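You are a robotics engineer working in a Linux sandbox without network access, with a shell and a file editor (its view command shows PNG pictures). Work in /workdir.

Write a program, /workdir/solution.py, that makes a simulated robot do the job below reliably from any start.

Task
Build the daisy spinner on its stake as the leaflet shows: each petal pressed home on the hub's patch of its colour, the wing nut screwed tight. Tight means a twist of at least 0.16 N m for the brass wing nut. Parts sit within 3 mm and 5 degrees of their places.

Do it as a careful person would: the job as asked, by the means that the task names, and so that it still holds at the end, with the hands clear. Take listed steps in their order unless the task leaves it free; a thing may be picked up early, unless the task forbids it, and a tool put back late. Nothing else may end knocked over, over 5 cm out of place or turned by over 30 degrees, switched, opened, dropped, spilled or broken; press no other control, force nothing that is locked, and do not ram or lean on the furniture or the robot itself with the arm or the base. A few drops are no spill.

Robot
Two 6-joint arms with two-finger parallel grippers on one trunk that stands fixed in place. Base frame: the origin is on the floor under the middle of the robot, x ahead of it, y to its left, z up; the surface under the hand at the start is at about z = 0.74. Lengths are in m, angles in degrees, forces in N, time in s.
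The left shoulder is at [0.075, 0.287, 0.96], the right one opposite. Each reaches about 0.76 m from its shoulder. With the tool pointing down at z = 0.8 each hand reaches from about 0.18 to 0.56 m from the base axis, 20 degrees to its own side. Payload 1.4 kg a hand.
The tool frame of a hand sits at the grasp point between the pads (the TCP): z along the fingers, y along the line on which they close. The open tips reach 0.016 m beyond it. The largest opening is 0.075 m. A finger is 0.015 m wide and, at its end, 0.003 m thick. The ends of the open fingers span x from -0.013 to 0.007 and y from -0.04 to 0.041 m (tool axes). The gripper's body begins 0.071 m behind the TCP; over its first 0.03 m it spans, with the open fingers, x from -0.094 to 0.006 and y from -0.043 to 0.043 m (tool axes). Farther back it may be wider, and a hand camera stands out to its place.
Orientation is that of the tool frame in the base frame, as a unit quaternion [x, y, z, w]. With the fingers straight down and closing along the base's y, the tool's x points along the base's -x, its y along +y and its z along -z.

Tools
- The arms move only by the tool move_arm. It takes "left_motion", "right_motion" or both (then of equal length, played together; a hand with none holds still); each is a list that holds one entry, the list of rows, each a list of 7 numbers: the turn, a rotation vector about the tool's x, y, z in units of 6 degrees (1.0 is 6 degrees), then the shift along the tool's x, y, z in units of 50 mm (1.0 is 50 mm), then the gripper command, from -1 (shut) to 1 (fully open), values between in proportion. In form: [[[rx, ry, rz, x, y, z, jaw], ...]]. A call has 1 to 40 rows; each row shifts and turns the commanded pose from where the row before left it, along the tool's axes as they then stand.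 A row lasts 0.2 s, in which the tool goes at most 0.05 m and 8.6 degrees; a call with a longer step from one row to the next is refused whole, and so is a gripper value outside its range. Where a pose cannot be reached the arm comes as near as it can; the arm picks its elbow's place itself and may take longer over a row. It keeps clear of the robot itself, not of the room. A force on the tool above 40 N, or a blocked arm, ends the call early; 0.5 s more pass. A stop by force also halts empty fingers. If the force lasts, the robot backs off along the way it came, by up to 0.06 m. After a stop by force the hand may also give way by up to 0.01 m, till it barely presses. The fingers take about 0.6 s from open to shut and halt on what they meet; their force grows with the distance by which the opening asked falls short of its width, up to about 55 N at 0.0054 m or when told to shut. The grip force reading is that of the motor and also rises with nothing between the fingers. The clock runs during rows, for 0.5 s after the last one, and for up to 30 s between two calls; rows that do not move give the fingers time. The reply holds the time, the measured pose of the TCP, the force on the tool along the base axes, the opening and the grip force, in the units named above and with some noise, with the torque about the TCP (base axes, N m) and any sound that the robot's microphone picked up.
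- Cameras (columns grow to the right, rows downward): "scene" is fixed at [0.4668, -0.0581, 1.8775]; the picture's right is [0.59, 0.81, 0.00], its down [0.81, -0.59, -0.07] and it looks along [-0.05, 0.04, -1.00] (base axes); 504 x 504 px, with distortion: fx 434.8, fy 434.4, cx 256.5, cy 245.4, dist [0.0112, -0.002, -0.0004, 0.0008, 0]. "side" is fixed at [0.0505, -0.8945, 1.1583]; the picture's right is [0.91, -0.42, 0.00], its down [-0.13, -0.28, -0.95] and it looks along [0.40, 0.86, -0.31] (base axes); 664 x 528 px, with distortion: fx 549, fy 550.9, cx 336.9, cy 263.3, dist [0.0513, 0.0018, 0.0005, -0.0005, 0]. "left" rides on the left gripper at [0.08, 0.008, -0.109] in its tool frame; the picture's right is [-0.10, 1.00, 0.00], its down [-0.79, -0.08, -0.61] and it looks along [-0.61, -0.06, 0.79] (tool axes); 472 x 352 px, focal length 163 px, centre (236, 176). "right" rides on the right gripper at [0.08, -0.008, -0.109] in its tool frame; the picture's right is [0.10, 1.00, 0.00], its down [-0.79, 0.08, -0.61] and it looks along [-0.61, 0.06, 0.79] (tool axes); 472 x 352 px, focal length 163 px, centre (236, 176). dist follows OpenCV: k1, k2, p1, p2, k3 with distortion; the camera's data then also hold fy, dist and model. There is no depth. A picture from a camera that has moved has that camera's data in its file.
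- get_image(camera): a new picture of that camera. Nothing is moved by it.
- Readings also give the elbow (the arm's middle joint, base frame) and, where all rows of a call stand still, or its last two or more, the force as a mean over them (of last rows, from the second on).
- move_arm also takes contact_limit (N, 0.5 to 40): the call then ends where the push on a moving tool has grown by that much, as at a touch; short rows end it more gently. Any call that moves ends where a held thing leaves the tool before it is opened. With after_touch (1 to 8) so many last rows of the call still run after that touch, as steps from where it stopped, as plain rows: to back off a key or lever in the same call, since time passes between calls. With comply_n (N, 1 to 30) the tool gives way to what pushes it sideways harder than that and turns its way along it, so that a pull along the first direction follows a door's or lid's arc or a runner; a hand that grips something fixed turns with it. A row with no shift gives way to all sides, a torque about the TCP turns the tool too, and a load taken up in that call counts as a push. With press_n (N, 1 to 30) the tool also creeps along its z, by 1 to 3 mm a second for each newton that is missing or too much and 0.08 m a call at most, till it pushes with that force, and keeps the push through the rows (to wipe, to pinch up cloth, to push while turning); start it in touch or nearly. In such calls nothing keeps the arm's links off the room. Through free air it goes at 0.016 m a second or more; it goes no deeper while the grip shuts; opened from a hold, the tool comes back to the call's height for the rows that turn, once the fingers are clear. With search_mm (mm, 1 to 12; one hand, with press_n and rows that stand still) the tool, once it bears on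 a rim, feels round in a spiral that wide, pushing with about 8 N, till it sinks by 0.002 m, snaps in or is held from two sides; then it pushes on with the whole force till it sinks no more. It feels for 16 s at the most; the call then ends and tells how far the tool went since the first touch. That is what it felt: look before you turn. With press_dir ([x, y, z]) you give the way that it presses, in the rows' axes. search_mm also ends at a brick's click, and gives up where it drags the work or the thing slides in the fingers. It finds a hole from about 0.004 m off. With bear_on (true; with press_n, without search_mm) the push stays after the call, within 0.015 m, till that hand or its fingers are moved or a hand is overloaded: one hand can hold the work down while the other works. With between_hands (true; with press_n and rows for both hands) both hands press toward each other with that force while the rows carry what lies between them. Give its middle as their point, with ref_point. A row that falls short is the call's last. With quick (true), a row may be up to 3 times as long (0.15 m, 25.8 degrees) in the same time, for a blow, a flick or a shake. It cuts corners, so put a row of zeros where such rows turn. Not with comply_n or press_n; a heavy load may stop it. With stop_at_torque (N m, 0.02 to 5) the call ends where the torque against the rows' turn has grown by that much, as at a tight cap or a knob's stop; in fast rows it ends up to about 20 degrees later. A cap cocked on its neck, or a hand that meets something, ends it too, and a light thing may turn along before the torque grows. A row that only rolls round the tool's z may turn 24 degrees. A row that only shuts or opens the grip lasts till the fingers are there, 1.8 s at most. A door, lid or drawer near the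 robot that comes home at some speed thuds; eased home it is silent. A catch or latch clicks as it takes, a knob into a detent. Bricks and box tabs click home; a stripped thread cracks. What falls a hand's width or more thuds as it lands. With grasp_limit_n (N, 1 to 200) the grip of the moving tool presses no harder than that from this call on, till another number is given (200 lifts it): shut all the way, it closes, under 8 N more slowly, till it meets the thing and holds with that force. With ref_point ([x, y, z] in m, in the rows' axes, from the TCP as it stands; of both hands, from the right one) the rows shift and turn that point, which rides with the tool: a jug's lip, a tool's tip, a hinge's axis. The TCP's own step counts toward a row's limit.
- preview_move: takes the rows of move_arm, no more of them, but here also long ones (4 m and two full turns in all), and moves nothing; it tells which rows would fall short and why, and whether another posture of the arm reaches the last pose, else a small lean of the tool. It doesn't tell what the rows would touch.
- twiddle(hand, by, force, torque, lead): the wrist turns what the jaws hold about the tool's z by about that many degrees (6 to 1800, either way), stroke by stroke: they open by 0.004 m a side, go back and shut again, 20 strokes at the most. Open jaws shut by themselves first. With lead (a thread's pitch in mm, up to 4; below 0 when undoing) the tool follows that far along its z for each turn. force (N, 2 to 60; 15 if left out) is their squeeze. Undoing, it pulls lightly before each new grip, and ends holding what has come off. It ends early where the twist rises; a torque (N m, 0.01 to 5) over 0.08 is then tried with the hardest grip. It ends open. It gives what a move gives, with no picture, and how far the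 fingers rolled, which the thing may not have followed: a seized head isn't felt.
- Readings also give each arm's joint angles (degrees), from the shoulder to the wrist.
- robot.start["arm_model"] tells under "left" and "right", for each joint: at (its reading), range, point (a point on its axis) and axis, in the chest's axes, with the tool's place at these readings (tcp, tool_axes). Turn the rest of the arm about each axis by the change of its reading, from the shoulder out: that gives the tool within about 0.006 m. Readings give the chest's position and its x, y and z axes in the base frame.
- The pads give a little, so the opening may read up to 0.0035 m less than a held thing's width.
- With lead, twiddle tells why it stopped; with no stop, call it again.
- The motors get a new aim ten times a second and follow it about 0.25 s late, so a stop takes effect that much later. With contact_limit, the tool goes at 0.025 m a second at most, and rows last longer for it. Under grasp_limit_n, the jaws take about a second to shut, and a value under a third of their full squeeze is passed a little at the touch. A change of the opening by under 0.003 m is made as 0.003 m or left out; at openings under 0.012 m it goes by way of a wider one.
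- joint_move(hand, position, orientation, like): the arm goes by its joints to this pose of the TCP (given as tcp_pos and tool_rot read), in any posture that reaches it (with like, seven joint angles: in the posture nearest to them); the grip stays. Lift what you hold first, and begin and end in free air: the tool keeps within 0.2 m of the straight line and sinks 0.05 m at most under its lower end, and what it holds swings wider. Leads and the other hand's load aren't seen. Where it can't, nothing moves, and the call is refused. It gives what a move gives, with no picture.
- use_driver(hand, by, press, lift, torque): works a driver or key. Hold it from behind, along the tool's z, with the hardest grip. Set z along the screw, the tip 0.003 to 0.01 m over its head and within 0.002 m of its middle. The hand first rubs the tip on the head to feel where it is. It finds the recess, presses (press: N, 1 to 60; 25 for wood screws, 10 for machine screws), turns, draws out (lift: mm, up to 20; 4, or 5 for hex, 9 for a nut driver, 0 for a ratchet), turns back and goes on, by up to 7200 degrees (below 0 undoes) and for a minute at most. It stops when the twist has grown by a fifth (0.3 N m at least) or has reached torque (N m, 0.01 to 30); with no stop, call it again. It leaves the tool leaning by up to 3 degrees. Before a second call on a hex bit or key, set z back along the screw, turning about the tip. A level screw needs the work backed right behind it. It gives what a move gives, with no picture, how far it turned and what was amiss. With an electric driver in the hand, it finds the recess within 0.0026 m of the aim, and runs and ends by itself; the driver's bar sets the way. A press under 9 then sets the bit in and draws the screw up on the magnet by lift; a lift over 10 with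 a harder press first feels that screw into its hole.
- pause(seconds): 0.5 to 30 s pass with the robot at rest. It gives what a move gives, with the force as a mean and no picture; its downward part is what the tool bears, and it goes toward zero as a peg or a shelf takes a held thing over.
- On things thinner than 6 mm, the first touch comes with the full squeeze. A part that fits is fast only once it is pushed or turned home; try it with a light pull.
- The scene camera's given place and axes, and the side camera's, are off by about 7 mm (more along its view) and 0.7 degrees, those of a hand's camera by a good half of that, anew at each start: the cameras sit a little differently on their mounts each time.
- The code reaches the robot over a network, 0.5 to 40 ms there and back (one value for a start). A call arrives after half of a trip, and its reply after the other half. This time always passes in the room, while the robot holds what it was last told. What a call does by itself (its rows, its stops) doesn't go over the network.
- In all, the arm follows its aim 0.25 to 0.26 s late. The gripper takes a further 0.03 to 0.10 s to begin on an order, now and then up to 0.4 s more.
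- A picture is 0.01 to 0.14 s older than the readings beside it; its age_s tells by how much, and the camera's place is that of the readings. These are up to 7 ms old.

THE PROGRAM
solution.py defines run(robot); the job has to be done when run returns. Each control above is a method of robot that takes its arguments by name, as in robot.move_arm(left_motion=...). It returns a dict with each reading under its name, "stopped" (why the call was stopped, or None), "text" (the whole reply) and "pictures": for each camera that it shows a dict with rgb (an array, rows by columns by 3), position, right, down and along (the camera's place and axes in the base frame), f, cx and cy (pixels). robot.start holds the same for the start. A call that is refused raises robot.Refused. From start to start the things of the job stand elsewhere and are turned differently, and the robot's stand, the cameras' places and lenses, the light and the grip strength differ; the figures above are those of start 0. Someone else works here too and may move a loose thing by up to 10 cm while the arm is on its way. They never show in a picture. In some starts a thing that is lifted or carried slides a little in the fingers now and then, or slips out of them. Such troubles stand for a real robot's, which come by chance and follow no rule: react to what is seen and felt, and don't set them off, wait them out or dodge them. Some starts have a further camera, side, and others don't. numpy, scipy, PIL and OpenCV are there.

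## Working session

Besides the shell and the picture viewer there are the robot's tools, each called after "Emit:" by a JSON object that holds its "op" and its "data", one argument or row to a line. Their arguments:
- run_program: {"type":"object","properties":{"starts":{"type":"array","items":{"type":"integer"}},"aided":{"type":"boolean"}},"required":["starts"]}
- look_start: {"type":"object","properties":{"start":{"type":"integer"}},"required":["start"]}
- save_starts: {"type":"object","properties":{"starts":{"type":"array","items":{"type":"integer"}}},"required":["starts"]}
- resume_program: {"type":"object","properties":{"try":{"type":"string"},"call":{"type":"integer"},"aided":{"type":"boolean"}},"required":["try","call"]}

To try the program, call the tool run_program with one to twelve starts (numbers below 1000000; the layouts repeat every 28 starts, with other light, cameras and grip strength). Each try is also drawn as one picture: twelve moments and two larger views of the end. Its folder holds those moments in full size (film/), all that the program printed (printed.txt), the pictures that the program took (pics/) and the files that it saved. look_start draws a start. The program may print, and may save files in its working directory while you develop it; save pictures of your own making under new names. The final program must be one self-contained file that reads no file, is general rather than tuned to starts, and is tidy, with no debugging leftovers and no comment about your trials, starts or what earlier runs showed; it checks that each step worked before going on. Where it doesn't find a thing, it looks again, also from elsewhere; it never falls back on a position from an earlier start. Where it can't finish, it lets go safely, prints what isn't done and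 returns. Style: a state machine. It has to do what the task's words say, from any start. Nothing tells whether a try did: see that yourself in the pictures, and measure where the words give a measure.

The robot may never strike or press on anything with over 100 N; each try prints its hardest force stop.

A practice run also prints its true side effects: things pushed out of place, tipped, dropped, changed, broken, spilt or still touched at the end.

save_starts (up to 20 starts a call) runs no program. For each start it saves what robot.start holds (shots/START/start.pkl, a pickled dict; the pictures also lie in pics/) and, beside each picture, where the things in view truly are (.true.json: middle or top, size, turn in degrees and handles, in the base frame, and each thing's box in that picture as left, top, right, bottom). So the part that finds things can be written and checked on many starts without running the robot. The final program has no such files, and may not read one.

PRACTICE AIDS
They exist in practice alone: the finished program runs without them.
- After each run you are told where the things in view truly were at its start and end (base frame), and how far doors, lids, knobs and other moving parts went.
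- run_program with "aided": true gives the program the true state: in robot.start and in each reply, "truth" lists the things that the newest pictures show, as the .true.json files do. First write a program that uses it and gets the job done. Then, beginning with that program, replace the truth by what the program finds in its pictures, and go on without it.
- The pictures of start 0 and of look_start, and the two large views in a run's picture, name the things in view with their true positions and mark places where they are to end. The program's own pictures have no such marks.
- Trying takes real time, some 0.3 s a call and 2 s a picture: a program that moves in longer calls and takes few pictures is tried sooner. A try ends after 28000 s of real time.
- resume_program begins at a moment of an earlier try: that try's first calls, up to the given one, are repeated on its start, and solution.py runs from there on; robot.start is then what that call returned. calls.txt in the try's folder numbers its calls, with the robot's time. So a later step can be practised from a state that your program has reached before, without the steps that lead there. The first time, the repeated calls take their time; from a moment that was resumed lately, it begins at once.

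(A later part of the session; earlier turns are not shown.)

```bash
cd /workdir && cat src/h_scene.py src/i_body.py src/j_spinner.py
```

```text
# --------------------------------------------------------- what lies where

RACKS = ('first rack', 'second rack')
STAND = 'stake in its cradle'
LOOSE = ('hub', *PATCHES, *RACKS, 'centre', 'nut')
GRID_STEP = 0.005
GRID = np.stack(np.meshgrid(np.arange(0.15, 0.76, GRID_STEP), np.arange(-0.58, 0.58, GRID_STEP), TABLE + 0.012,
                            indexing='ij'), 3)[:, :, 0]
# The point of each thing around which its colours are densest, the width of that spot (mm), and those colours.
SPOTS = {STAND: ((-90, 0, 15), 30, ('green', 'pine')), 'hub': ((0, 0, 12), 22, ('white',)),
         'centre': ((0, 0, 12), 14, ('brown',)), 'nut': ((0, 0, 11), 8, ('brass',)),
         **dict.fromkeys(RACKS, ((0, 0, 7), 35, ('wood',))), **{colour: ((72, 0, 7), 14, (colour,)) for colour in PATCHES}}
SEEN, WELL_SEEN = 0.4, 0.62


def flat(x, y, yaw):
    return pose(rot(Z * yaw), (x, y, 0))


def spot_of(name, T):
    return apply(T, np.array(SPOTS[name][0]) * MM)


def postures(name, spot):
    """The ways in which a thing may lie with its coloured spot over a point of the table."""
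    if name == 'nut':
        lies = [(90, range(0, 360, 15)), (0, range(0, 180, 15))]
    elif name in PATCHES:
        lies = [(roll, range(0, 360, 12)) for roll in (-13, -60, 30)]
    elif name in RACKS:
        lies = [(0, np.sign(spot[1]) * np.arange(9, 172, 9))]
    else:
        lies = [(0, {'centre': [0], 'hub': range(0, 360, 15), STAND: range(-88, 89, 4)}[name])]
    poses = []
    for roll, yaws in lies:
        T = set_down(name, turn(X, roll * DEG))
        poses += [flat(*spot[:2], yaw * DEG) @ shift(*-spot_of(name, T)[:2]) @ T for yaw in yaws]
    return poses


def distinct(guesses, count):
    """The best of some scored poses, leaving out those that are close to a better one."""
    kept = []
    for _, T in sorted(guesses, key=lambda guess: -guess[0]):
        if len(kept) < count and all(gap(T, other)[0] > 0.02 or gap(T, other)[1] > 35 * DEG for other in kept):
            kept.append(T)
    return kept


class Scene:
    """Where the things are. The frame is the base's, as far as the cradle's first sighting tells."""

    def __init__(self):
        self.places = {'robot': np.eye(4)}

    def without(self, *names):
        return {name: T for name, T in self.places.items() if name not in names}

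    def shapes(self, *without):
        return [(SHAPES[name], T) for name, T in self.without(*without).items()]

    def near(self, name, point, within):
        """The other things that come this near to a point."""
        return [other for other, T in self.without(name, 'robot').items()
                if np.linalg.norm(apply(T, SHAPES[other].middle) - point) < within + SHAPES[other].radius]

    def fronts(self, name, T):
        """The things that could hide a part of a thing."""
        others = self.near(name, apply(T, SHAPES[name].middle), SHAPES[name].radius + 0.03)
        others = [other for other in others if other not in RACKS and (name != STAND or other not in ('stake', 'cradle'))]
        return [(SHAPES[other], self.places[other]) for other in ['robot', *others]]

    def masks(self, name):
        """The things that could hide a thing or pass for it, short of those that it may lie on."""
        kinds = {'robot', 'leaflet', 'hub'} | (set() if name == STAND else {'stake'})
        if name in ('centre', 'nut'):
            kinds |= {*PATCHES, *RACKS, 'centre'} | ({'cradle'} if name == 'nut' else set())
        elif name in RACKS:
            kinds |= {*PATCHES, *RACKS}
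        return [(SHAPES[other], T) for other, T in self.without(name).items() if other in kinds]

    def colour_spots(self, name, pictures, count):
        """The places on the table where some pictures show most of a thing's colours."""
        _, width, paints = SPOTS[name]
        width *= MM / GRID_STEP
        sums, seen = [0] * len(paints), 0
        for picture in pictures:
            covered = cv2.dilate(silhouette(picture, picture.outlines(self.masks(name)), (0, 0), picture.size), np.ones((3, 3)))
            pixels = picture.project(GRID.reshape(-1, 3)).reshape(*GRID.shape[:2], 2)
            inside = ((pixels > 0) & (pixels < picture.size - 1)).all(2)
            weight = inside * (sample(covered, pixels, cv2.INTER_NEAREST) == 0) * picture.detail(GRID) ** 2
            sums = [total + weight * sample(picture.share(paint), pixels) for total, paint in zip(sums, paints)]
            seen = seen + weight
        density = np.prod([cv2.GaussianBlur(total / (seen + 1e-9), (0, 0), width) for total in sums], axis=0)
        peaks = np.flatnonzero((density == ndimage.maximum_filter(density, 2 * int(1.5 * width) + 1))
                               & (density > 0.02 ** len(paints)))
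        return GRID.reshape(-1, 3)[peaks[np.argsort(-density.flat[peaks])][:count]]

    def witnesses(self, points, pictures, count):
        """The pictures that show some points best."""
        merits = [picture.shows(points, self.shapes(*LOOSE, 'stake', 'cradle')).mean() ** 2 * picture.detail(points).mean()
                  for picture in pictures]
        return [pictures[k] for k in np.argsort(merits)[::-1][:count] if merits[k] > 0]

    def raised(self, name, T, eye):
        """A pose moved toward the eye till the thing no longer dips into a rack."""
        relief = Relief({other: self.places[other] for other in RACKS if other in self.places and name not in RACKS})
        sight = eye - apply(T, SHAPES[name].middle)
        return shift(*sight / sight[2] * max(0.0, np.quantile(relief.dips(apply(T, cloud_of(name))), 0.85))) @ T

    def likeness(self, name, T, pictures):
        """How well some pictures bear out a pose, and the largest part of the outline that one of them could show."""
        scores, parts = np.array([likeness(SHAPES[name], T, picture, self.fronts(name, T)) for picture in pictures]).T
        return float(scores @ parts / (parts.sum() + 0.05)), float(parts.max())

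    def on_table(self, name, T):
        """Whether a thing that was measured at T rests on the table alone."""
        rest, middle = at_rest(name, T), SHAPES[name].middle
        racks = Relief({rack: self.places[rack] for rack in RACKS if rack in self.places})
        return (apply(T, middle)[2] - apply(rest, middle)[2] < 0.009 and gap(T, rest)[1] < 14 * DEG
                and np.mean(racks.dips(apply(rest, cloud_of(name))) > 0.002) < 0.05)

    def refine(self, name, T, pictures, reaches=COARSE[1:] + FINE):
        """Fits a thing to some pictures, taking it to lie on the table where it seems to."""
        shape, fronts = SHAPES[name], self.fronts(name, T)
        about = shift(*shape.middle)
        if name not in (*RACKS, STAND):
            T = fit(shape, T, pictures, leeway(12, 12, 12, 8 if len(pictures) > 1 else 1, about), reaches, fronts)[0]
            rest, reaches = at_rest(name, T), FINE
            if not self.on_table(name, T):
                return T
            T = shift(z=(apply(T, shape.middle) - apply(rest, shape.middle))[2]) @ rest
        upright = about @ pose(T[:3, :3].T)
        tilt, height = {STAND: (0.05, 0.2), **dict.fromkeys(RACKS, (0.3, 1.5))}.get(name, (3, 1))
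        return fit(shape, T, pictures, leeway(tilt, 10, 20, height, upright), reaches, fronts)[0]

    def find(self, name, pictures, spots):
        """The best score and pose of a thing whose coloured spot is near one of some points."""
        guesses = []
        for spot in spots:
            for picture in self.witnesses(ring(SHAPES[name].radius / 2, 0, 6) + spot, pictures, 1):
                found = search(SHAPES[name], postures(name, spot), picture, max(0.025, 2 * MM * SPOTS[name][1]), self.masks(name))
                guesses += [(score, self.raised(name, T, picture.pose[:3, 3])) for score, T in found[:6]]
        return max((self.weigh(name, T, pictures) for T in distinct(guesses, 4)), key=lambda option: option[0], default=(0.0, None))

    def weigh(self, name, T, pictures):
        """The score of a guess and its pose, once it is fitted to the pictures that show it best."""
        witnesses = self.witnesses(apply(T, SHAPES[name].hull[::5]), pictures, 3)
        if not witnesses:
            return 0.0, T
        T = self.refine(name, T, witnesses)
        score, part = self.likeness(name, T, witnesses)
        return score * min(1, part / 0.4), T

    def in_view(self, name, pictures):
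        """Whether a thing's last place is well in view."""
        T = self.places[name]
        points = apply(T, SHAPES[name].hull[::5])
        return any(picture.shows(points, self.fronts(name, T)).mean() > 0.6 and picture.detail(points).mean() > 300
                   for picture in pictures)

    def update(self, name, pictures, thorough=False):
        """Finds a thing in some pictures, at its last place or else anywhere; forgets it if it has gone."""
        options = [(0.0, None)]
        if name in self.places:
            T = self.places[name]
            for picture in self.witnesses(apply(T, SHAPES[name].hull[::5]), pictures, 1):
                options += [self.weigh(name, moved, pictures)
                            for _, moved in search(SHAPES[name], [T], picture, 0.02, self.masks(name))]
            if thorough or options[-1][0] < WELL_SEEN:
                options.append(self.find(name, pictures, [spot_of(name, T)]))
        if max(score for score, _ in options) < WELL_SEEN:
            options.append(self.find(name, pictures, self.colour_spots(name, pictures, 3)))
        score, T = max(options, key=lambda option: option[0])
        if score >= SEEN:
            self.places[name] = at_rest(name, T) if name in RACKS or self.on_table(name, T) else T
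        else:
            self.places.pop(name, None)
        return score

    def find_stand(self, pictures):
        """Finds the stake in its cradle and the leaflet behind it."""
        score, T = self.find(STAND, pictures, self.colour_spots(STAND, pictures, 3))
        if score >= SEEN:
            self.places['stake'] = self.places['cradle'] = T
            shape, T = SHAPES['leaflet'], T @ shift(0.17)
            for radius in (0.2, 0.05):
                guesses = [T @ turn(Z, yaw * DEG) for yaw in range(-9, 10, 3)]
                T = (search(shape, guesses, pictures[0], radius, self.masks('leaflet')) or [(0, T)])[0][1]
            self.places['leaflet'] = fit(shape, T, pictures, leeway(0.05, 5, 30, 0.2), COARSE)[0]
        return score

    def survey(self, names, pictures):
        """Finds those things anew that are missing or should be in view."""
        for name in names:
            if name not in self.places or self.in_view(name, pictures):
                self.update(name, pictures)

    def bare(self, points, picture, fronts):
        """Whether nothing unknown lies on these points of the table; else notes that something does."""
        points = points[picture.shows(points, self.shapes() + fronts)]
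        covered = points[sample(picture.share('vivid'), picture.project(points)[None])[0] > 0.5] if len(points) else []
        if len(covered) > 10:
            self.places['something'] = shift(*covered.mean(0))
        return len(covered) <= 10
# ------------------------------------------------- both arms in the room

EYE, SIGHT = np.array([0.08, 0, -0.109]), np.array([-0.25, 0, 0.968])
# The hand's yaw, pitch and roll (degrees), and the camera's distance, for the views from which an arm learns its errors.
LESSONS = ((0, 10, 0, 0.28), (70, 0, 0, 0.24), (-70, 0, 0, 0.24), (0, 30, 0, 0.22),
           (90, -10, -25, 0.23), (-90, -10, 25, 0.23), (30, 20, 0, 0.21))


def gaze(R, point, distance):
    """The tool's pose with these axes at which its camera has a clear view of a point."""
    return pose(R, point - R @ (EYE + distance * SIGHT))


def parking_place(arm):
    k = SIDES[arm.side]
    return pose(tool_pose(k * 60 * DEG, 0)[:3, :3], (0.2, k * 0.55, 0.97))


class Body:
    """The two arms, of which one works while the other is parked, and the part that the working one holds."""

    def __init__(self, robot, scene):
        self.robot, self.scene = robot, scene
        self.arms = [Arm(robot, side) for side in SIDES]
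        self.arm = None
        self.part, self.held = None, None

    def relief(self, *without):
        return Relief(self.scene.without(self.part, *without))

    def load(self):
        return None if self.part is None else apply(self.held, cloud_of(self.part))

    def swing(self, goal):
        """Takes the working arm to a posture by a way that touches nothing."""
        if room(goal) < -1 * DEG:
            raise Setback(f'the {self.arm.side} arm cannot take that posture')
        for way in ways(self.arm, self.relief(), goal, self.load())[:4]:
            if self.arm.allowed(way):
                return self.arm.follow(way)
        raise Setback(f'there is no free way for the {self.arm.side} arm')

    def go(self, T):
        self.swing(self.arm.solve(T))

    def stow(self, arm):
        """Lets the robot find the way to an arm's parking place, from high over the table."""
        T = parking_place(arm)
        arm.take(self.robot.joint_move(hand=arm.side, position=T[:3, 3].tolist(),
                                       orientation=Rotation.from_matrix(T[:3, :3]).as_quat().tolist()))
        arm.command = T

    def use(self, arm):
        """Makes an arm the working one, or with None parks both."""
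        if self.arm not in (arm, None):
            self.swing(inverse(self.arm.side, parking_place(self.arm)))
        self.arm = arm

    def overview(self):
        """The fixed camera's picture."""
        data = self.robot.get_image(camera='scene')['pictures']['scene']
        return Picture(data, camera_pose(data))

    def views(self, points, distances, count, without=()):
        """Pictures of some points on the table, from directions well apart."""
        arm, middle = self.arm, points.mean(0)
        options = [(gaze(leaning(arm, middle, lean, yaw), middle, distance), 20 * distance)
                   for distance in distances for lean in (-15, 0, 15, 30, 45, 58) for yaw in range(-90, 91, 30)]
        poses, costs = (np.array(column) for column in zip(*options))
        free = (room(arm.solve(poses)) > 2 * DEG) & (self.relief().lack(poses, (arm.width, arm.opening), (PASSING,))[:, 0] < 0)
        poses, costs = poses[free], costs[free]
        eyes = (poses @ arm.mount)[:, :3, 3]
        for shape, T in self.scene.shapes('robot', *without):
            if np.linalg.norm(apply(T, shape.middle) - middle) < shape.radius + 0.1:
                costs += [5 * shape.hides(eye, apply(inv(T), points)).mean() for eye in apply(inv(T), eyes)]
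        sights = unit(eyes - middle)
        costs += 2 * (1 - sights[:, 2])
        pictures = []
        for _ in range(count + 4):
            if len(pictures) == count or not np.isfinite(costs).any():
                break
            k = (costs + 0.25 * abs(arm.solve(poses) - arm.joints).max(1)).argmin()
            costs[k] = np.inf
            try:
                self.go(poses[k])
            except Setback:
                continue
            pictures.append(arm.look())
            costs += 4 * np.maximum(0, 1 - np.arccos(np.clip(sights @ sights[k], -1, 1)) / (45 * DEG))
        return pictures

    def calibrate(self):
        """Learns the working arm's errors from views of the cradle, and returns these views."""
        arm, cradle = self.arm, self.scene.places['cradle']
        point, pictures = apply(cradle, (-0.04, 0, 0.02)), []
        for *angles, distance in LESSONS:
            for lean in (0, 10, 20, 30):
                try:
                    self.go(gaze(leaning(arm, point, lean, *angles), point, distance))
                    break
                except Setback:
                    continue
            picture = arm.look()
            pictures.append(picture)
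            options = []
            for _, T in search(SHAPES[STAND], [cradle @ turn(Z, yaw * DEG) for yaw in (-8, -4, 0, 4, 8)], picture,
                               0.06 if len(arm.sightings) < 3 else 0.02)[:2]:
                T = fit(SHAPES[STAND], T, [picture], leeway(4, 4, 15, 15), COARSE)[0]
                T, firmness = fit(SHAPES['cradle'], T, [picture], leeway(4, 4, 15, 15), FINE, [(SHAPES['stake'], T)])
                options.append((likeness(SHAPES['cradle'], T, picture, [(SHAPES['stake'], T)])[0], T, firmness))
            score, T, firmness = max(options, key=lambda option: option[0], default=(0, None, None))
            if score > 0.5:
                arm.learn(picture, T, firmness, cradle)
        if len(arm.sightings) < 4:
            raise Setback(f'the {arm.side} camera did not see the cradle well enough')
        arm.table_colour = np.median([picture.table_colour for picture in pictures], axis=0)
        for picture in pictures:
            picture.pose = arm.true_pose(picture.joints, picture.slack) @ arm.mount
        return pictures
# -------------------------------------------------------------- the spinner

ORDER = ('hub', 'yellow', 'orange', 'red', 'purple', 'blue', 'green', 'centre', 'nut')
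# Heights over the table: the parts' undersides as they are put on, the axle's shoulder, its end, and the tight nut's foot.
LEVELS = {'hub': 0.036, 'centre': 0.060, 'nut': 0.0837}
SHOULDER, AXLE_END, NUT_HOME = 0.076, 0.089, 0.076
THREAD_PITCH = 0.00125


def mounting(name):
    """A built part's pose in the hub's frame."""
    if name in PATCHES:
        return turn(Z, PATCHES[name] * DEG) @ shift(0.0291, 0, 0.0118)
    return shift(z=LEVELS[name] - LEVELS['hub'])


@functools.lru_cache(2)
def rotor_shape(names):
    shape = Shape()
    for name in names:
        shape.add(SHAPES[name], mounting(name))
    return shape.done(3)


class Spinner:
    """The stake and what has been built on it."""

    def __init__(self, scene):
        self.scene, self.places, self.built = scene, scene.places, []

    @property
    def due(self):
        return next((name for name in ORDER if name not in self.built), None)

    @property
    def loose(self):
        return [name for name in LOOSE if name not in self.built]

    @property
    def rotor(self):
        return tuple(name for name in self.built if name != 'nut')

    def axle(self, level):
        """The point of the axle at a height, as it was last seen."""
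        if not self.built:
            return apply(self.places['stake'], level * Z)
        name = 'centre' if 'centre' in self.built else 'hub'
        return apply(self.places[name], 0.012 * Z) + (level - LEVELS[name] - 0.012) * Z

    def hub_for(self, colour):
        """The hub's pose with a colour's patch over the shaft, where the stake can bear a push."""
        yaw = heading(self.places['stake'][:3, 0]) + (180 - PATCHES[colour]) * DEG
        return pose(rot(Z * yaw), self.axle(LEVELS['hub']))

    def turn_needed(self, colour):
        return wrap(heading(self.hub_for(colour)[:3, 0]) - heading(self.places['hub'][:3, 0]))

    def goals(self, name):
        """The poses in which a part may be built in, each with a cost."""
        if name in PATCHES:
            return [((self.places['hub'] if name == self.due else self.hub_for(name)) @ mounting(name), 0.0)]
        first = self.hub_for(ORDER[1]) @ mounting(name)
        return [(first @ turn(Z, yaw * DEG), 2.0 * (name == 'hub' and yaw > 0)) for yaw in range(0, 360, 15)]

    def outlook(self, name):
        """The fixed things and the spinner, as they will be when a part is due."""
        places = self.scene.without(*self.loose)
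        if name in ('centre', 'nut') and name != self.due:
            places['rotor'] = shift(z=-0.008) @ places['stake']
        elif name != self.due:
            places['hub'] = self.hub_for(name)
        return places

    def put_hub(self, T):
        for name in self.rotor:
            self.places[name] = T @ mounting(name)

    def spin_seen(self, picture, fronts):
        """How far the hub has turned from its last pose, by where its colours show."""
        yaws, scores = np.radians(np.arange(-180, 180, 3)), 0
        turns = np.array([self.places['hub'] @ turn(Z, yaw) for yaw in yaws])
        for colour in PATCHES:
            along = [(x, y, 0.008) for x in (15, 30, 55, 75, 95) for y in (-3, 3)] if colour in self.built else \
                [(x, y, 0.0) for x in (-10, 0, 10) for y in (-5, 5)]
            points = apply(mounting(colour), np.array(along) * (MM, MM, 1))
            points = (points @ turns[:, :3, :3].transpose(0, 2, 1) + turns[:, None, :3, 3]).reshape(-1, 3)
            shares = sample(picture.share(colour), picture.project(points)[None])[0]
            scores = scores + np.where(picture.shows(points, fronts), shares, 0.3).reshape(len(yaws), -1).mean(1)
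        return yaws[np.argmax(ndimage.gaussian_filter1d(scores, 1.5, mode='wrap') - 0.05 * abs(yaws))]

    def track(self, pictures, fronts=(), anew=True):
        """Fits the stake, or what is built on it, to some pictures."""
        fronts, name = list(fronts), 'centre' if 'centre' in self.built else 'hub' if self.built else 'stake'
        shape = rotor_shape(self.rotor) if self.built else SHAPES['stake']
        T = self.places['hub' if self.built else 'stake']
        if anew:
            T = T @ turn(Z, self.spin_seen(pictures[0], fronts) if self.built else 0)
            T = (search(shape, [T], pictures[0], 0.02, fronts) or [(0, T)])[0][1]
            T = fit(shape, frame(Z, T[:3, 0], T[:3, 3]), pictures, leeway(1.5, 5, 8, 3), COARSE[1:], fronts)[0]
        if self.built:
            fronts += [(SHAPES[other], T @ mounting(other)) for other in self.rotor if other != name]
            T = T @ mounting(name)
        known = leeway(1.5, 3, 3, 2.5) if anew else leeway(1, 2, 2, 1)
        T = fit(SHAPES[name], T, pictures, known, (FINE[0], *FINE), fronts)[0]
        score = np.mean([likeness(SHAPES[name], T, picture, fronts)[0] for picture in pictures])
        if score < 0.3:
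            raise Setback(f'the {name} was not seen where it should be')
        if self.built:
            self.put_hub(T @ inv(mounting(name)))
        else:
            self.places['stake'] = T
        return score
```

```bash
cd /workdir && cat src/k_hands.py src/l_build.py
```

```text
# ------------------------------------------------------ handling the parts

# How far a held part may be from where it is expected: turns about the tool's axes (degrees), then shifts (mm).
HOLDS = {'petal': (2, 4, 2, 2, 0.7, 2), 'hub': (2, 3, 3, 1.5, 0.7, 2), 'centre': (2, 3, 3, 1.5, 0.7, 1.5),
         'nut': (2, 4, 4, 1.5, 0.7, 1.2)}
# Places around an aim that are tried in turn, in mm along and across the hand.
TRIES = ((0, 0), (1, 0), (-1, 0), (0, 1), (0, -1), (1.4, 1.4), (-1.4, -1.4), (1.4, -1.4), (-1.4, 1.4),
         (2.6, 0), (-2.6, 0), (0, 2.6), (0, -2.6))


def nudged(tool, before, after):
    """A tool's pose that is moved along with a part, but not tilted."""
    change, tips = after @ inv(before), apply(tool, TIP * Z)
    return shift(*apply(change, tips)) @ turn(Z, rotvec(change[:3, :3])[2]) @ shift(*-tips) @ tool


def beside(tool, along, across):
    """A tool's pose shifted level, by some mm along and across the hand."""
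    side = unit(tool[:3, 1] * (1, 1, 0))
    return shift(*(along * np.cross(Z, side) + across * side) * MM) @ tool


class Hands(Body):
    """What the working hand does with loose parts."""

    def __init__(self, robot, scene):
        super().__init__(robot, scene)
        self.grip = None

    def sight(self, name, T, pictures):
        """Where a part lies that the hand is coming down on."""
        shape, fronts, planned = SHAPES[name], self.scene.fronts(name, T), self.scene.places[name]
        reaches = (4, *FINE)
        if len(pictures) == 1:
            T, reaches = (search(shape, [T], pictures[0], 0.015, fronts) or [(0, T)])[0][1], COARSE[2:] + FINE
        known = leeway(3, 5, 8, 3, shift(*shape.middle) @ pose(planned[:3, :3].T))
        T = fit(shape, T, pictures, known, reaches, fronts, shift(z=0.001) @ planned)[0]
        if self.scene.likeness(name, T, pictures)[0] < SEEN or gap(T, planned)[0] > 0.02:
            raise Setback(f'the {name} is not where it was')
        return T

    def approach(self, name, tool, opening):
        """Brings the hand just over a planned pose on a part. Returns where the part is seen, and the pictures."""
        arm, planned = self.arm, self.scene.places[name]
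        arm.opening = opening
        self.go(shift(z=HOVER) @ tool)
        pictures = [arm.look()]
        T = self.sight(name, planned, pictures)
        arm.move(shift(z=0.02) @ nudged(tool, planned, T), 0.06)
        pictures.append(arm.look())
        return self.sight(name, T, pictures), pictures

    def rise(self, height=HOVER):
        """Lifts the hand straight up, as far as it reaches."""
        for part in (1, 0.6, 0.3):
            goal = shift(z=part * height) @ self.arm.pose
            if room(self.arm.solve(goal)) > -1 * DEG:
                return self.arm.move(goal, 0.06)

    def take(self, name, grip, stance):
        arm, planned, tool = self.arm, self.scene.places[name], stance @ grip.pose
        T, pictures = self.approach(name, tool, grip.opening)
        deeper = abs(tool[2, 1]) * 0.012 if name in PATCHES else 0.004 if name == 'nut' and planned[2, 2] < 0.7 else 0.0
        goal = shift(z=-deeper) @ nudged(tool, planned, T)
        arm.move(goal, 0.025, free=False)
        if np.linalg.norm(apply(arm.pose, TIP * Z) - apply(goal, TIP * Z)) > 0.0045 + deeper:
            raise Setback(f'the fingers did not get down beside the {name}')
        T = self.sight(name, T, pictures + [arm.look()])
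        anchor = apply(grip.pose, TIP * Z)
        off = (apply(inv(arm.pose) @ T, anchor) - TIP * Z) * (1, 0, 1)
        arm.grip(0, grip.force)
        if abs(arm.width - grip.width) > 0.004:
            arm.grip(grip.opening)
            raise Setback(f'the fingers missed the {name}')
        self.part, self.grip, self.held = name, grip, shift(*off) @ inv(grip.pose)
        del self.scene.places[name]
        self.rise()
        self.check_hold(arm.look())

    def holding(self):
        return self.part is not None and self.arm.width > self.grip.width - 0.005

    def carried(self):
        """The held part as something that hides other things."""
        return [(SHAPES[self.part], self.arm.pose @ self.held)]

    def check_hold(self, picture):
        """Measures how the part sits in the fingers."""
        if not self.holding():
            raise Setback(f'the {self.part} has slipped out of the fingers')
        shape, tool = SHAPES[self.part], self.arm.pose
        spread = np.array(HOLDS[kind_of(self.part)]) * np.repeat([DEG, MM], 3)

        def option(held, loosened, reaches):
            known = firmness_in(inv(held) @ shift(z=TIP), spread * (1, loosened, 1, loosened, 1, loosened))
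            T = fit(shape, tool @ held, [picture], known, reaches)[0]
            return likeness(shape, T, picture)[0] - 0.01 * loosened, inv(tool) @ T

        options = [option(self.held, 1, (4, *FINE))]
        if options[0][0] < WELL_SEEN:
            options += [option(shift(z=TIP) @ turn(Y, pitch * DEG) @ shift(z=-TIP) @ self.held, 4, COARSE + FINE)
                        for pitch in (0, -15, 15, -35, 35)]
        score, held = max(options, key=lambda option: option[0])
        if score < 0.3:
            raise Setback(f'the {self.part} was not seen in the fingers')
        self.held = held
        return score

    def let_go(self, place):
        """Opens the fingers just enough, and takes them up and away from the part."""
        self.scene.places[self.part], self.part = place, None
        self.arm.grip(self.grip.release)
        self.rise()

    def set_down(self, drop, rest):
        """Sets the held part down, unless something has come to lie at that place."""
        arm = self.arm
        self.go(shift(z=HOVER) @ drop @ inv(self.held))
        picture = arm.look()
        self.check_hold(picture)
        fingers = apply(drop @ inv(self.held), hand_clouds(round(self.grip.release / MM))[0])
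        points = np.vstack([apply(rest, cloud_of(self.part)), fingers[fingers[:, 2] < TABLE + 0.025]])
        points = np.unique(np.round(points[:, :2] / 0.004), axis=0) * 0.004
        if not self.scene.bare(np.column_stack([points, np.full(len(points), TABLE + 0.002)]), picture, self.carried()):
            return False
        arm.move(shift(z=0.012) @ drop @ inv(self.held), 0.06)
        arm.move(shift(z=-0.003) @ drop @ inv(self.held), 0.02, free=False)
        self.let_go(rest)
        return True

    def drag(self, name, tool, by):
        """Presses the shut fingertips on a part and drags it over the table."""
        arm, planned = self.arm, self.scene.places[name]
        tool = nudged(tool, planned, self.approach(name, tool, 0.0)[0])
        arm.move(tool, 0.025, free=False)
        arm.push([tool] * 2, -3.5 * Z)
        steps = np.linspace(0, 1, 2 + int(np.linalg.norm(by[:3, 3]) / 0.008))
        arm.push([between(tool, by @ tool, s) for s in (*steps[1:], 1)], -3.5 * Z + 1.5 * unit(by[:3, 3]))
        self.scene.places[name] = at_rest(name, shift(*(arm.pose[:3, 3] - tool[:3, 3])) @ planned)
        self.rise()
# ---------------------------------------------------- building the spinner

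PUSH_RADIUS = 0.035


class Builder(Hands):
    """What the working hand does at the spinner."""

    def __init__(self, robot, scene, spinner):
        super().__init__(robot, scene)
        self.spinner = spinner
        self.nut_level, self.nut_pitch = LEVELS['nut'], None

    def held_at(self):
        return self.arm.pose @ self.held

    def lower(self, part_pose, pace=0.015):
        """Lowers the held part toward a pose; the soft arm gives way to what it meets."""
        self.arm.move(part_pose @ inv(self.held), pace, free=False)

    # hub, centre and nut

    def sight_axle(self, R):
        """Measures the axle and the held part from both sides, with the hand as it will be over the axle."""
        pictures, fronts = [], []
        over = pose(R, self.spinner.axle(AXLE_END + 0.022)) @ inv(self.held)
        for side in (-1, 1):
            for across in (SHAPES[self.part].radius / MM + 28, SHAPES[self.part].radius / MM + 8):
                if room(self.arm.solve(beside(over, 0, side * across))) > 0:
                    self.go(beside(over, 0, side * across))
                    pictures.append(self.arm.look())
                    self.check_hold(pictures[-1])
                    pictures[-1].blockers.append((SHAPES[self.part], inv(self.arm.mount) @ self.held))
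                    break
        if not pictures:
            raise Setback('the axle cannot be looked at')
        self.spinner.track(pictures, fronts)
        self.go(over)

    def hop(self, R, top, bottom, offset):
        """Aims the held part at the axle from one height and lowers it toward another. Returns the height reached."""
        start = beside(pose(R, self.spinner.axle(top)) @ inv(self.held), *offset)
        if self.held_at()[2, 3] < self.spinner.axle(top)[2] - 0.002:
            self.arm.move(shift(z=self.spinner.axle(top)[2] - self.held_at()[2, 3]) @ self.arm.pose, 0.03, free=False)
        self.arm.settle(start)
        self.arm.move(shift(z=bottom - top) @ start, 0.02, free=False)
        return self.held_at()[2, 3] - self.spinner.axle(0)[2]

    def thread_on(self, R):
        """Slips the hub or the centre down the axle."""
        self.sight_axle(R)
        top = AXLE_END + 0.005
        for offset in TRIES:
            level = self.hop(R, top, SHOULDER - 0.012, offset)
            if level < SHOULDER - 0.005:
                break
            top = (SHOULDER if level < AXLE_END - 0.006 else AXLE_END) + 0.004
        else:
            raise Setback(f'the {self.part} did not go down the axle')
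        seat = pose(R, self.spinner.axle(LEVELS[self.part]))
        self.lower(shift(z=-0.002) @ seat, 0.03)
        if self.held_at()[2, 3] > seat[2, 3] + 0.006:
            raise Setback(f'the {self.part} jammed on the axle')
        return seat

    def start_nut(self, R):
        """Sets the nut on the thread, where it sinks lower than when it stands on the axle's end."""
        self.sight_axle(R)
        top, bottom = AXLE_END + 0.005, LEVELS['nut'] - 0.004
        on_the_end = self.hop(R, top, bottom, (0, 5.5))
        for offset in TRIES:
            if self.hop(R, top, bottom, offset) < on_the_end - 0.003:
                return pose(R, self.spinner.axle(LEVELS['nut']))
        raise Setback('the nut did not find the thread')

    # petals

    def pushing_strokes(self, arm, by):
        """The fingertips' poses along an arc that turns the hub, from the gap between two patches that lies best."""
        hub, sense, options = self.scene.places['hub'], np.sign(by), []
        out, relief = outward(arm, hub[:3, 3]), Relief(self.scene.without(*self.spinner.built))
        for colour, angle in PATCHES.items():
            pushed = heading(hub[:3, 0]) + angle * DEG
            aslant = pushed + by - out
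            reach = (0.0069 if colour in self.spinner.built else 0.0025) + 0.0035 * abs(math.cos(aslant)) + 0.004 * abs(math.sin(aslant))
            first, last = pushed - sense * 30 * DEG, pushed + by - sense * reach / PUSH_RADIUS
            angles = np.linspace(first, last, 3 + int(abs(last - first) / (6 * DEG)))
            farthest = max(abs(wrap(angle - out - math.pi)) for angle in angles)
            for lean in (22, 32, 42):
                poses = np.array([tool_pose(out, lean * DEG, apply(pose(rot(Z * angle), hub[:3, 3]), (PUSH_RADIUS, 0, 0.015 + lean / 22e3)))
                                  for angle in (*angles, last - sense * 7 * DEG)])
                options.append((effort(arm, relief, poses, (0,)).max() + 2 * farthest + lean / 40, poses))
        return min(options, key=lambda option: option[0])

    def look_at_spinner(self):
        """Looks at the spinner from over the side that faces the arm."""
        point = self.spinner.axle(LEVELS['centre'])
        for lean in (22, 32, 42, 12):
            T = pose(leaning(self.arm, point, lean, 0), point + 0.07 * Z - 0.03 * rot(Z * outward(self.arm, point))[:, 0])
            if room(self.arm.solve(T)) > 1 * DEG:
                self.go(T)
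                return self.spinner.track([self.arm.look()])
        raise Setback(f'the {self.arm.side} arm cannot look at the spinner')

    def turn_hub(self, by):
        arm = self.arm
        cost, poses = self.pushing_strokes(arm, by)
        if not np.isfinite(cost):
            raise Setback(f'the {arm.side} arm cannot turn the hub')
        self.go(shift(z=0.035) @ poses[0])
        arm.settle(shift(z=0.014) @ poses[0], 1.5 * MM)
        arm.move(poses[0], 0.03, free=False)
        if arm.pose[2, 3] > poses[0][2, 3] + 0.004:
            raise Setback('the fingertips did not get down between the patches')
        arm.follow([arm.solve(T) for T in poses[1:-1]], free=False)
        arm.move(poses[-1], 0.03, free=False)
        self.rise()
        self.spinner.put_hub(self.scene.places['hub'] @ turn(Z, by))
        self.spinner.track([arm.look()])

    def seat_petal(self):
        """Brings the held petal's holes down over the pegs of its patch."""
        arm, colour = self.arm, self.part

        def seat(height):
            return self.scene.places['hub'] @ mounting(colour) @ shift(z=height)

        def sight(anew=False):
            picture = arm.look()
            self.check_hold(picture)
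            self.spinner.track([picture], self.carried(), anew)

        self.go(shift(z=HOVER) @ seat(0) @ inv(self.held))
        sight(anew=True)
        arm.move(seat(0.022) @ inv(self.held), 0.05)
        sight()
        for offset in TRIES[:7]:
            arm.move(seat(0.012) @ inv(self.held), 0.03)
            sight()
            over = beside(seat(0.011) @ inv(self.held), *offset)
            arm.settle(over)
            snaps = arm.snaps
            arm.move(shift(z=-0.012) @ over, 0.012, free=False)
            if arm.snaps > snaps or (inv(seat(0)) @ self.held_at())[2, 3] < 0.0045:
                return seat(0)
        raise Setback(f'the {colour} petal did not go over its pegs')

    def press_petal(self, seat, snaps):
        """Presses the petal till it snaps home."""
        for force in (7, 14, 21, 28, 35):
            if self.arm.snaps > snaps:
                break
            self.arm.push([seat @ turn(Y, 2.5 * DEG) @ shift(z=-0.001) @ inv(self.held)] * 3, -force * Z)
        self.arm.push([seat @ inv(self.held)] * 2, -1.5 * Z)

    # the nut on its thread

    def at_nut(self, yaw, pitch):
        """The tool's pose with the pads' middle on the nut's wings."""
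        ahead = 0.015 * math.tan(pitch - 25 * DEG) * rot(Z * yaw)[:, 0]
        return tool_pose(yaw, pitch, self.spinner.axle(self.nut_level + 0.004) + ahead)

    def yaw_ranges(self, arm):
        """For each pitch of the hand, the widest range of yaws through which it can turn the nut."""
        yaws = outward(arm, self.spinner.axle(0)) + np.radians(np.arange(-120, 121, 4))
        relief, ranges = Relief(self.scene.without('nut', 'stake', 'centre')), {}
        for pitch in np.radians([14, 20, 26, 32, 38, 44]):
            poses = np.array([self.at_nut(yaw, pitch) for yaw in yaws])
            runs = ndimage.label((room(arm.solve(poses)) > 2.5 * DEG) & (relief.lack(poses, (0.06,), (FAIR,))[:, 0] < 0))[0]
            if runs.any():
                widest = yaws[runs == np.bincount(runs[runs > 0]).argmax()]
                ranges[pitch] = widest.min(), widest.max()
        return ranges

    def wings(self):
        return heading(self.scene.places['nut'][:3, 0])

    def see_nut(self, anew=False):
        """Measures the centre and the turn of the nut on top of it."""
        picture, shape = self.arm.look(), SHAPES['nut']
        self.spinner.track([picture], [(shape, self.scene.places['nut'])], anew)
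        options = []
        for yaw in (0, 30, -30, 60, -60, 90):
            T = pose(rot(Z * (self.wings() + yaw * DEG)), self.spinner.axle(self.nut_level))
            T = fit(shape, T, [picture], leeway(1, 12, 1.5, 1.5), (5, 4, *FINE))[0]
            options.append((likeness(shape, T, picture)[0], T))
            if options[-1][0] > WELL_SEEN:
                break
        score, T = max(options, key=lambda option: option[0])
        if score < 0.3:
            raise Setback('the nut was not seen on the axle')
        self.scene.places['nut'] = pose(rot(Z * heading(T[:3, 0])), self.spinner.axle(self.nut_level))
        return score

    def around_nut(self, yaw, pitch):
        """Brings the open fingers around the nut."""
        arm = self.arm
        if self.nut_pitch == pitch:
            now = yaw + wrap(heading(-arm.pose[:3, 0]) - outward(arm, arm.pose[:3, 3])) - wrap(yaw - outward(arm, arm.pose[:3, 3]))
            arm.follow([arm.solve(self.at_nut(step, pitch)) for step in np.linspace(now, yaw, 2 + int(abs(yaw - now) / (8 * DEG)))[1:]])
        else:
            self.leave_nut()
            arm.opening = 0.06
            self.go(shift(z=0.035) @ self.at_nut(yaw, pitch))
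            self.see_nut(anew=True)
            arm.move(self.at_nut(yaw, pitch), 0.04)
            self.nut_pitch = pitch
        self.see_nut()

    def leave_nut(self):
        if self.nut_pitch is not None:
            self.nut_pitch = None
            self.arm.grip(0.06)
            self.rise(0.04)

    def twist_nut(self, yaws, pitch, **options):
        """Turns the gripping hand through some yaws, bearing lightly toward the stake's place in its cradle."""
        home = np.clip((self.scene.places['cradle'][:3, 3] - self.spinner.axle(0)) * (1, 1, 0), -0.001, 0.001)
        way = [self.arm.solve(shift(*home - 0.0015 * Z) @ self.at_nut(yaw, pitch)) for yaw in yaws]
        self.arm.follow(way, free=False, **options)

    def release_nut(self, start):
        """Opens the fingers and notes how far the hand has turned since it gripped. Returns that angle."""
        turned = (start - heading(-self.arm.pose[:3, 0]) + 0.5) % (2 * math.pi) - 0.5
        self.scene.places['nut'] = self.scene.places['nut'] @ turn(Z, -turned)
        self.nut_level = max(NUT_HOME, self.nut_level - THREAD_PITCH * turned / (2 * math.pi))
        self.arm.grip(0.06)
        return turned

    def run_nut(self, pitch, low, high):
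        """One clockwise stroke, with the nut held by its body or by its wings' tips. Returns whether it met resistance."""
        def start():
            by_body = high - max(0, (high - self.wings() + 12 * DEG) % math.pi - 24 * DEG)
            by_tips = high - (high - self.wings() + 88 * DEG) % math.pi
            return max(by_body, by_tips - 10 * DEG) if by_body > by_tips - 10 * DEG else by_tips

        self.around_nut(start(), pitch)
        yaw = start()
        if abs(wrap(heading(-self.arm.pose[:3, 0]) - yaw)) > 15 * DEG:
            self.around_nut(yaw, pitch)
        self.arm.settle(self.at_nut(yaw, pitch), 1.5 * MM)
        self.arm.grip(0, 25)
        resisted = False
        try:
            self.twist_nut(np.linspace(yaw, low, 2 + int((yaw - low) / (6 * DEG)))[1:], pitch, stop_at_torque=0.12)
        except Setback:
            resisted = True
        self.release_nut(yaw)
        return resisted

    def tightening_grips(self):
        """Costs, arms, pitches and yaws for grips that lie aslant on the wings, ahead of them in the sense of the thread."""
        options = []
        for arm in self.arms:
            for pitch, (low, high) in self.yaw_ranges(arm).items():
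                for yaw in np.arange(low + 6 * DEG, high + 1e-6, 2 * DEG):
                    ahead = (self.wings() - yaw) % math.pi
                    cost = abs(ahead / DEG - 58) + 0.3 * max(0, 30 - (yaw - low) / DEG) + 0.1 * pitch / DEG + 6 * (arm is not self.arm)
                    if 30 * DEG < ahead < 88 * DEG:
                        options.append((cost, arm, pitch, yaw, low))
        return options

    def tighten_nut(self, pitch, yaw, low):
        """Squeezes the wings and turns on in small steps. Returns the greatest twist that the nut bore."""
        arm, wings = self.arm, self.wings()
        self.around_nut(yaw, pitch)
        yaw = max(low, yaw + np.clip(wrap(2 * (self.wings() - wings)) / 2, -15 * DEG, 4 * DEG))
        arm.settle(self.at_nut(yaw, pitch), 1.5 * MM)
        at_ease = arm.moment[2]
        arm.grip(0, 30 if (self.wings() - yaw) % math.pi < 66 * DEG else 50)
        twists = [arm.moment[2] - at_ease]
        for step in np.arange(yaw - 3 * DEG, max(low - 2 * DEG, yaw - 37 * DEG), -3 * DEG):
            if twists[-1] > TIGHT_TWIST:
                break
            self.twist_nut([step] * 2, pitch)
            twists.append(arm.moment[2] - at_ease)
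        self.release_nut(yaw)
        return max(twists)


TIGHT_TWIST = 0.45
```

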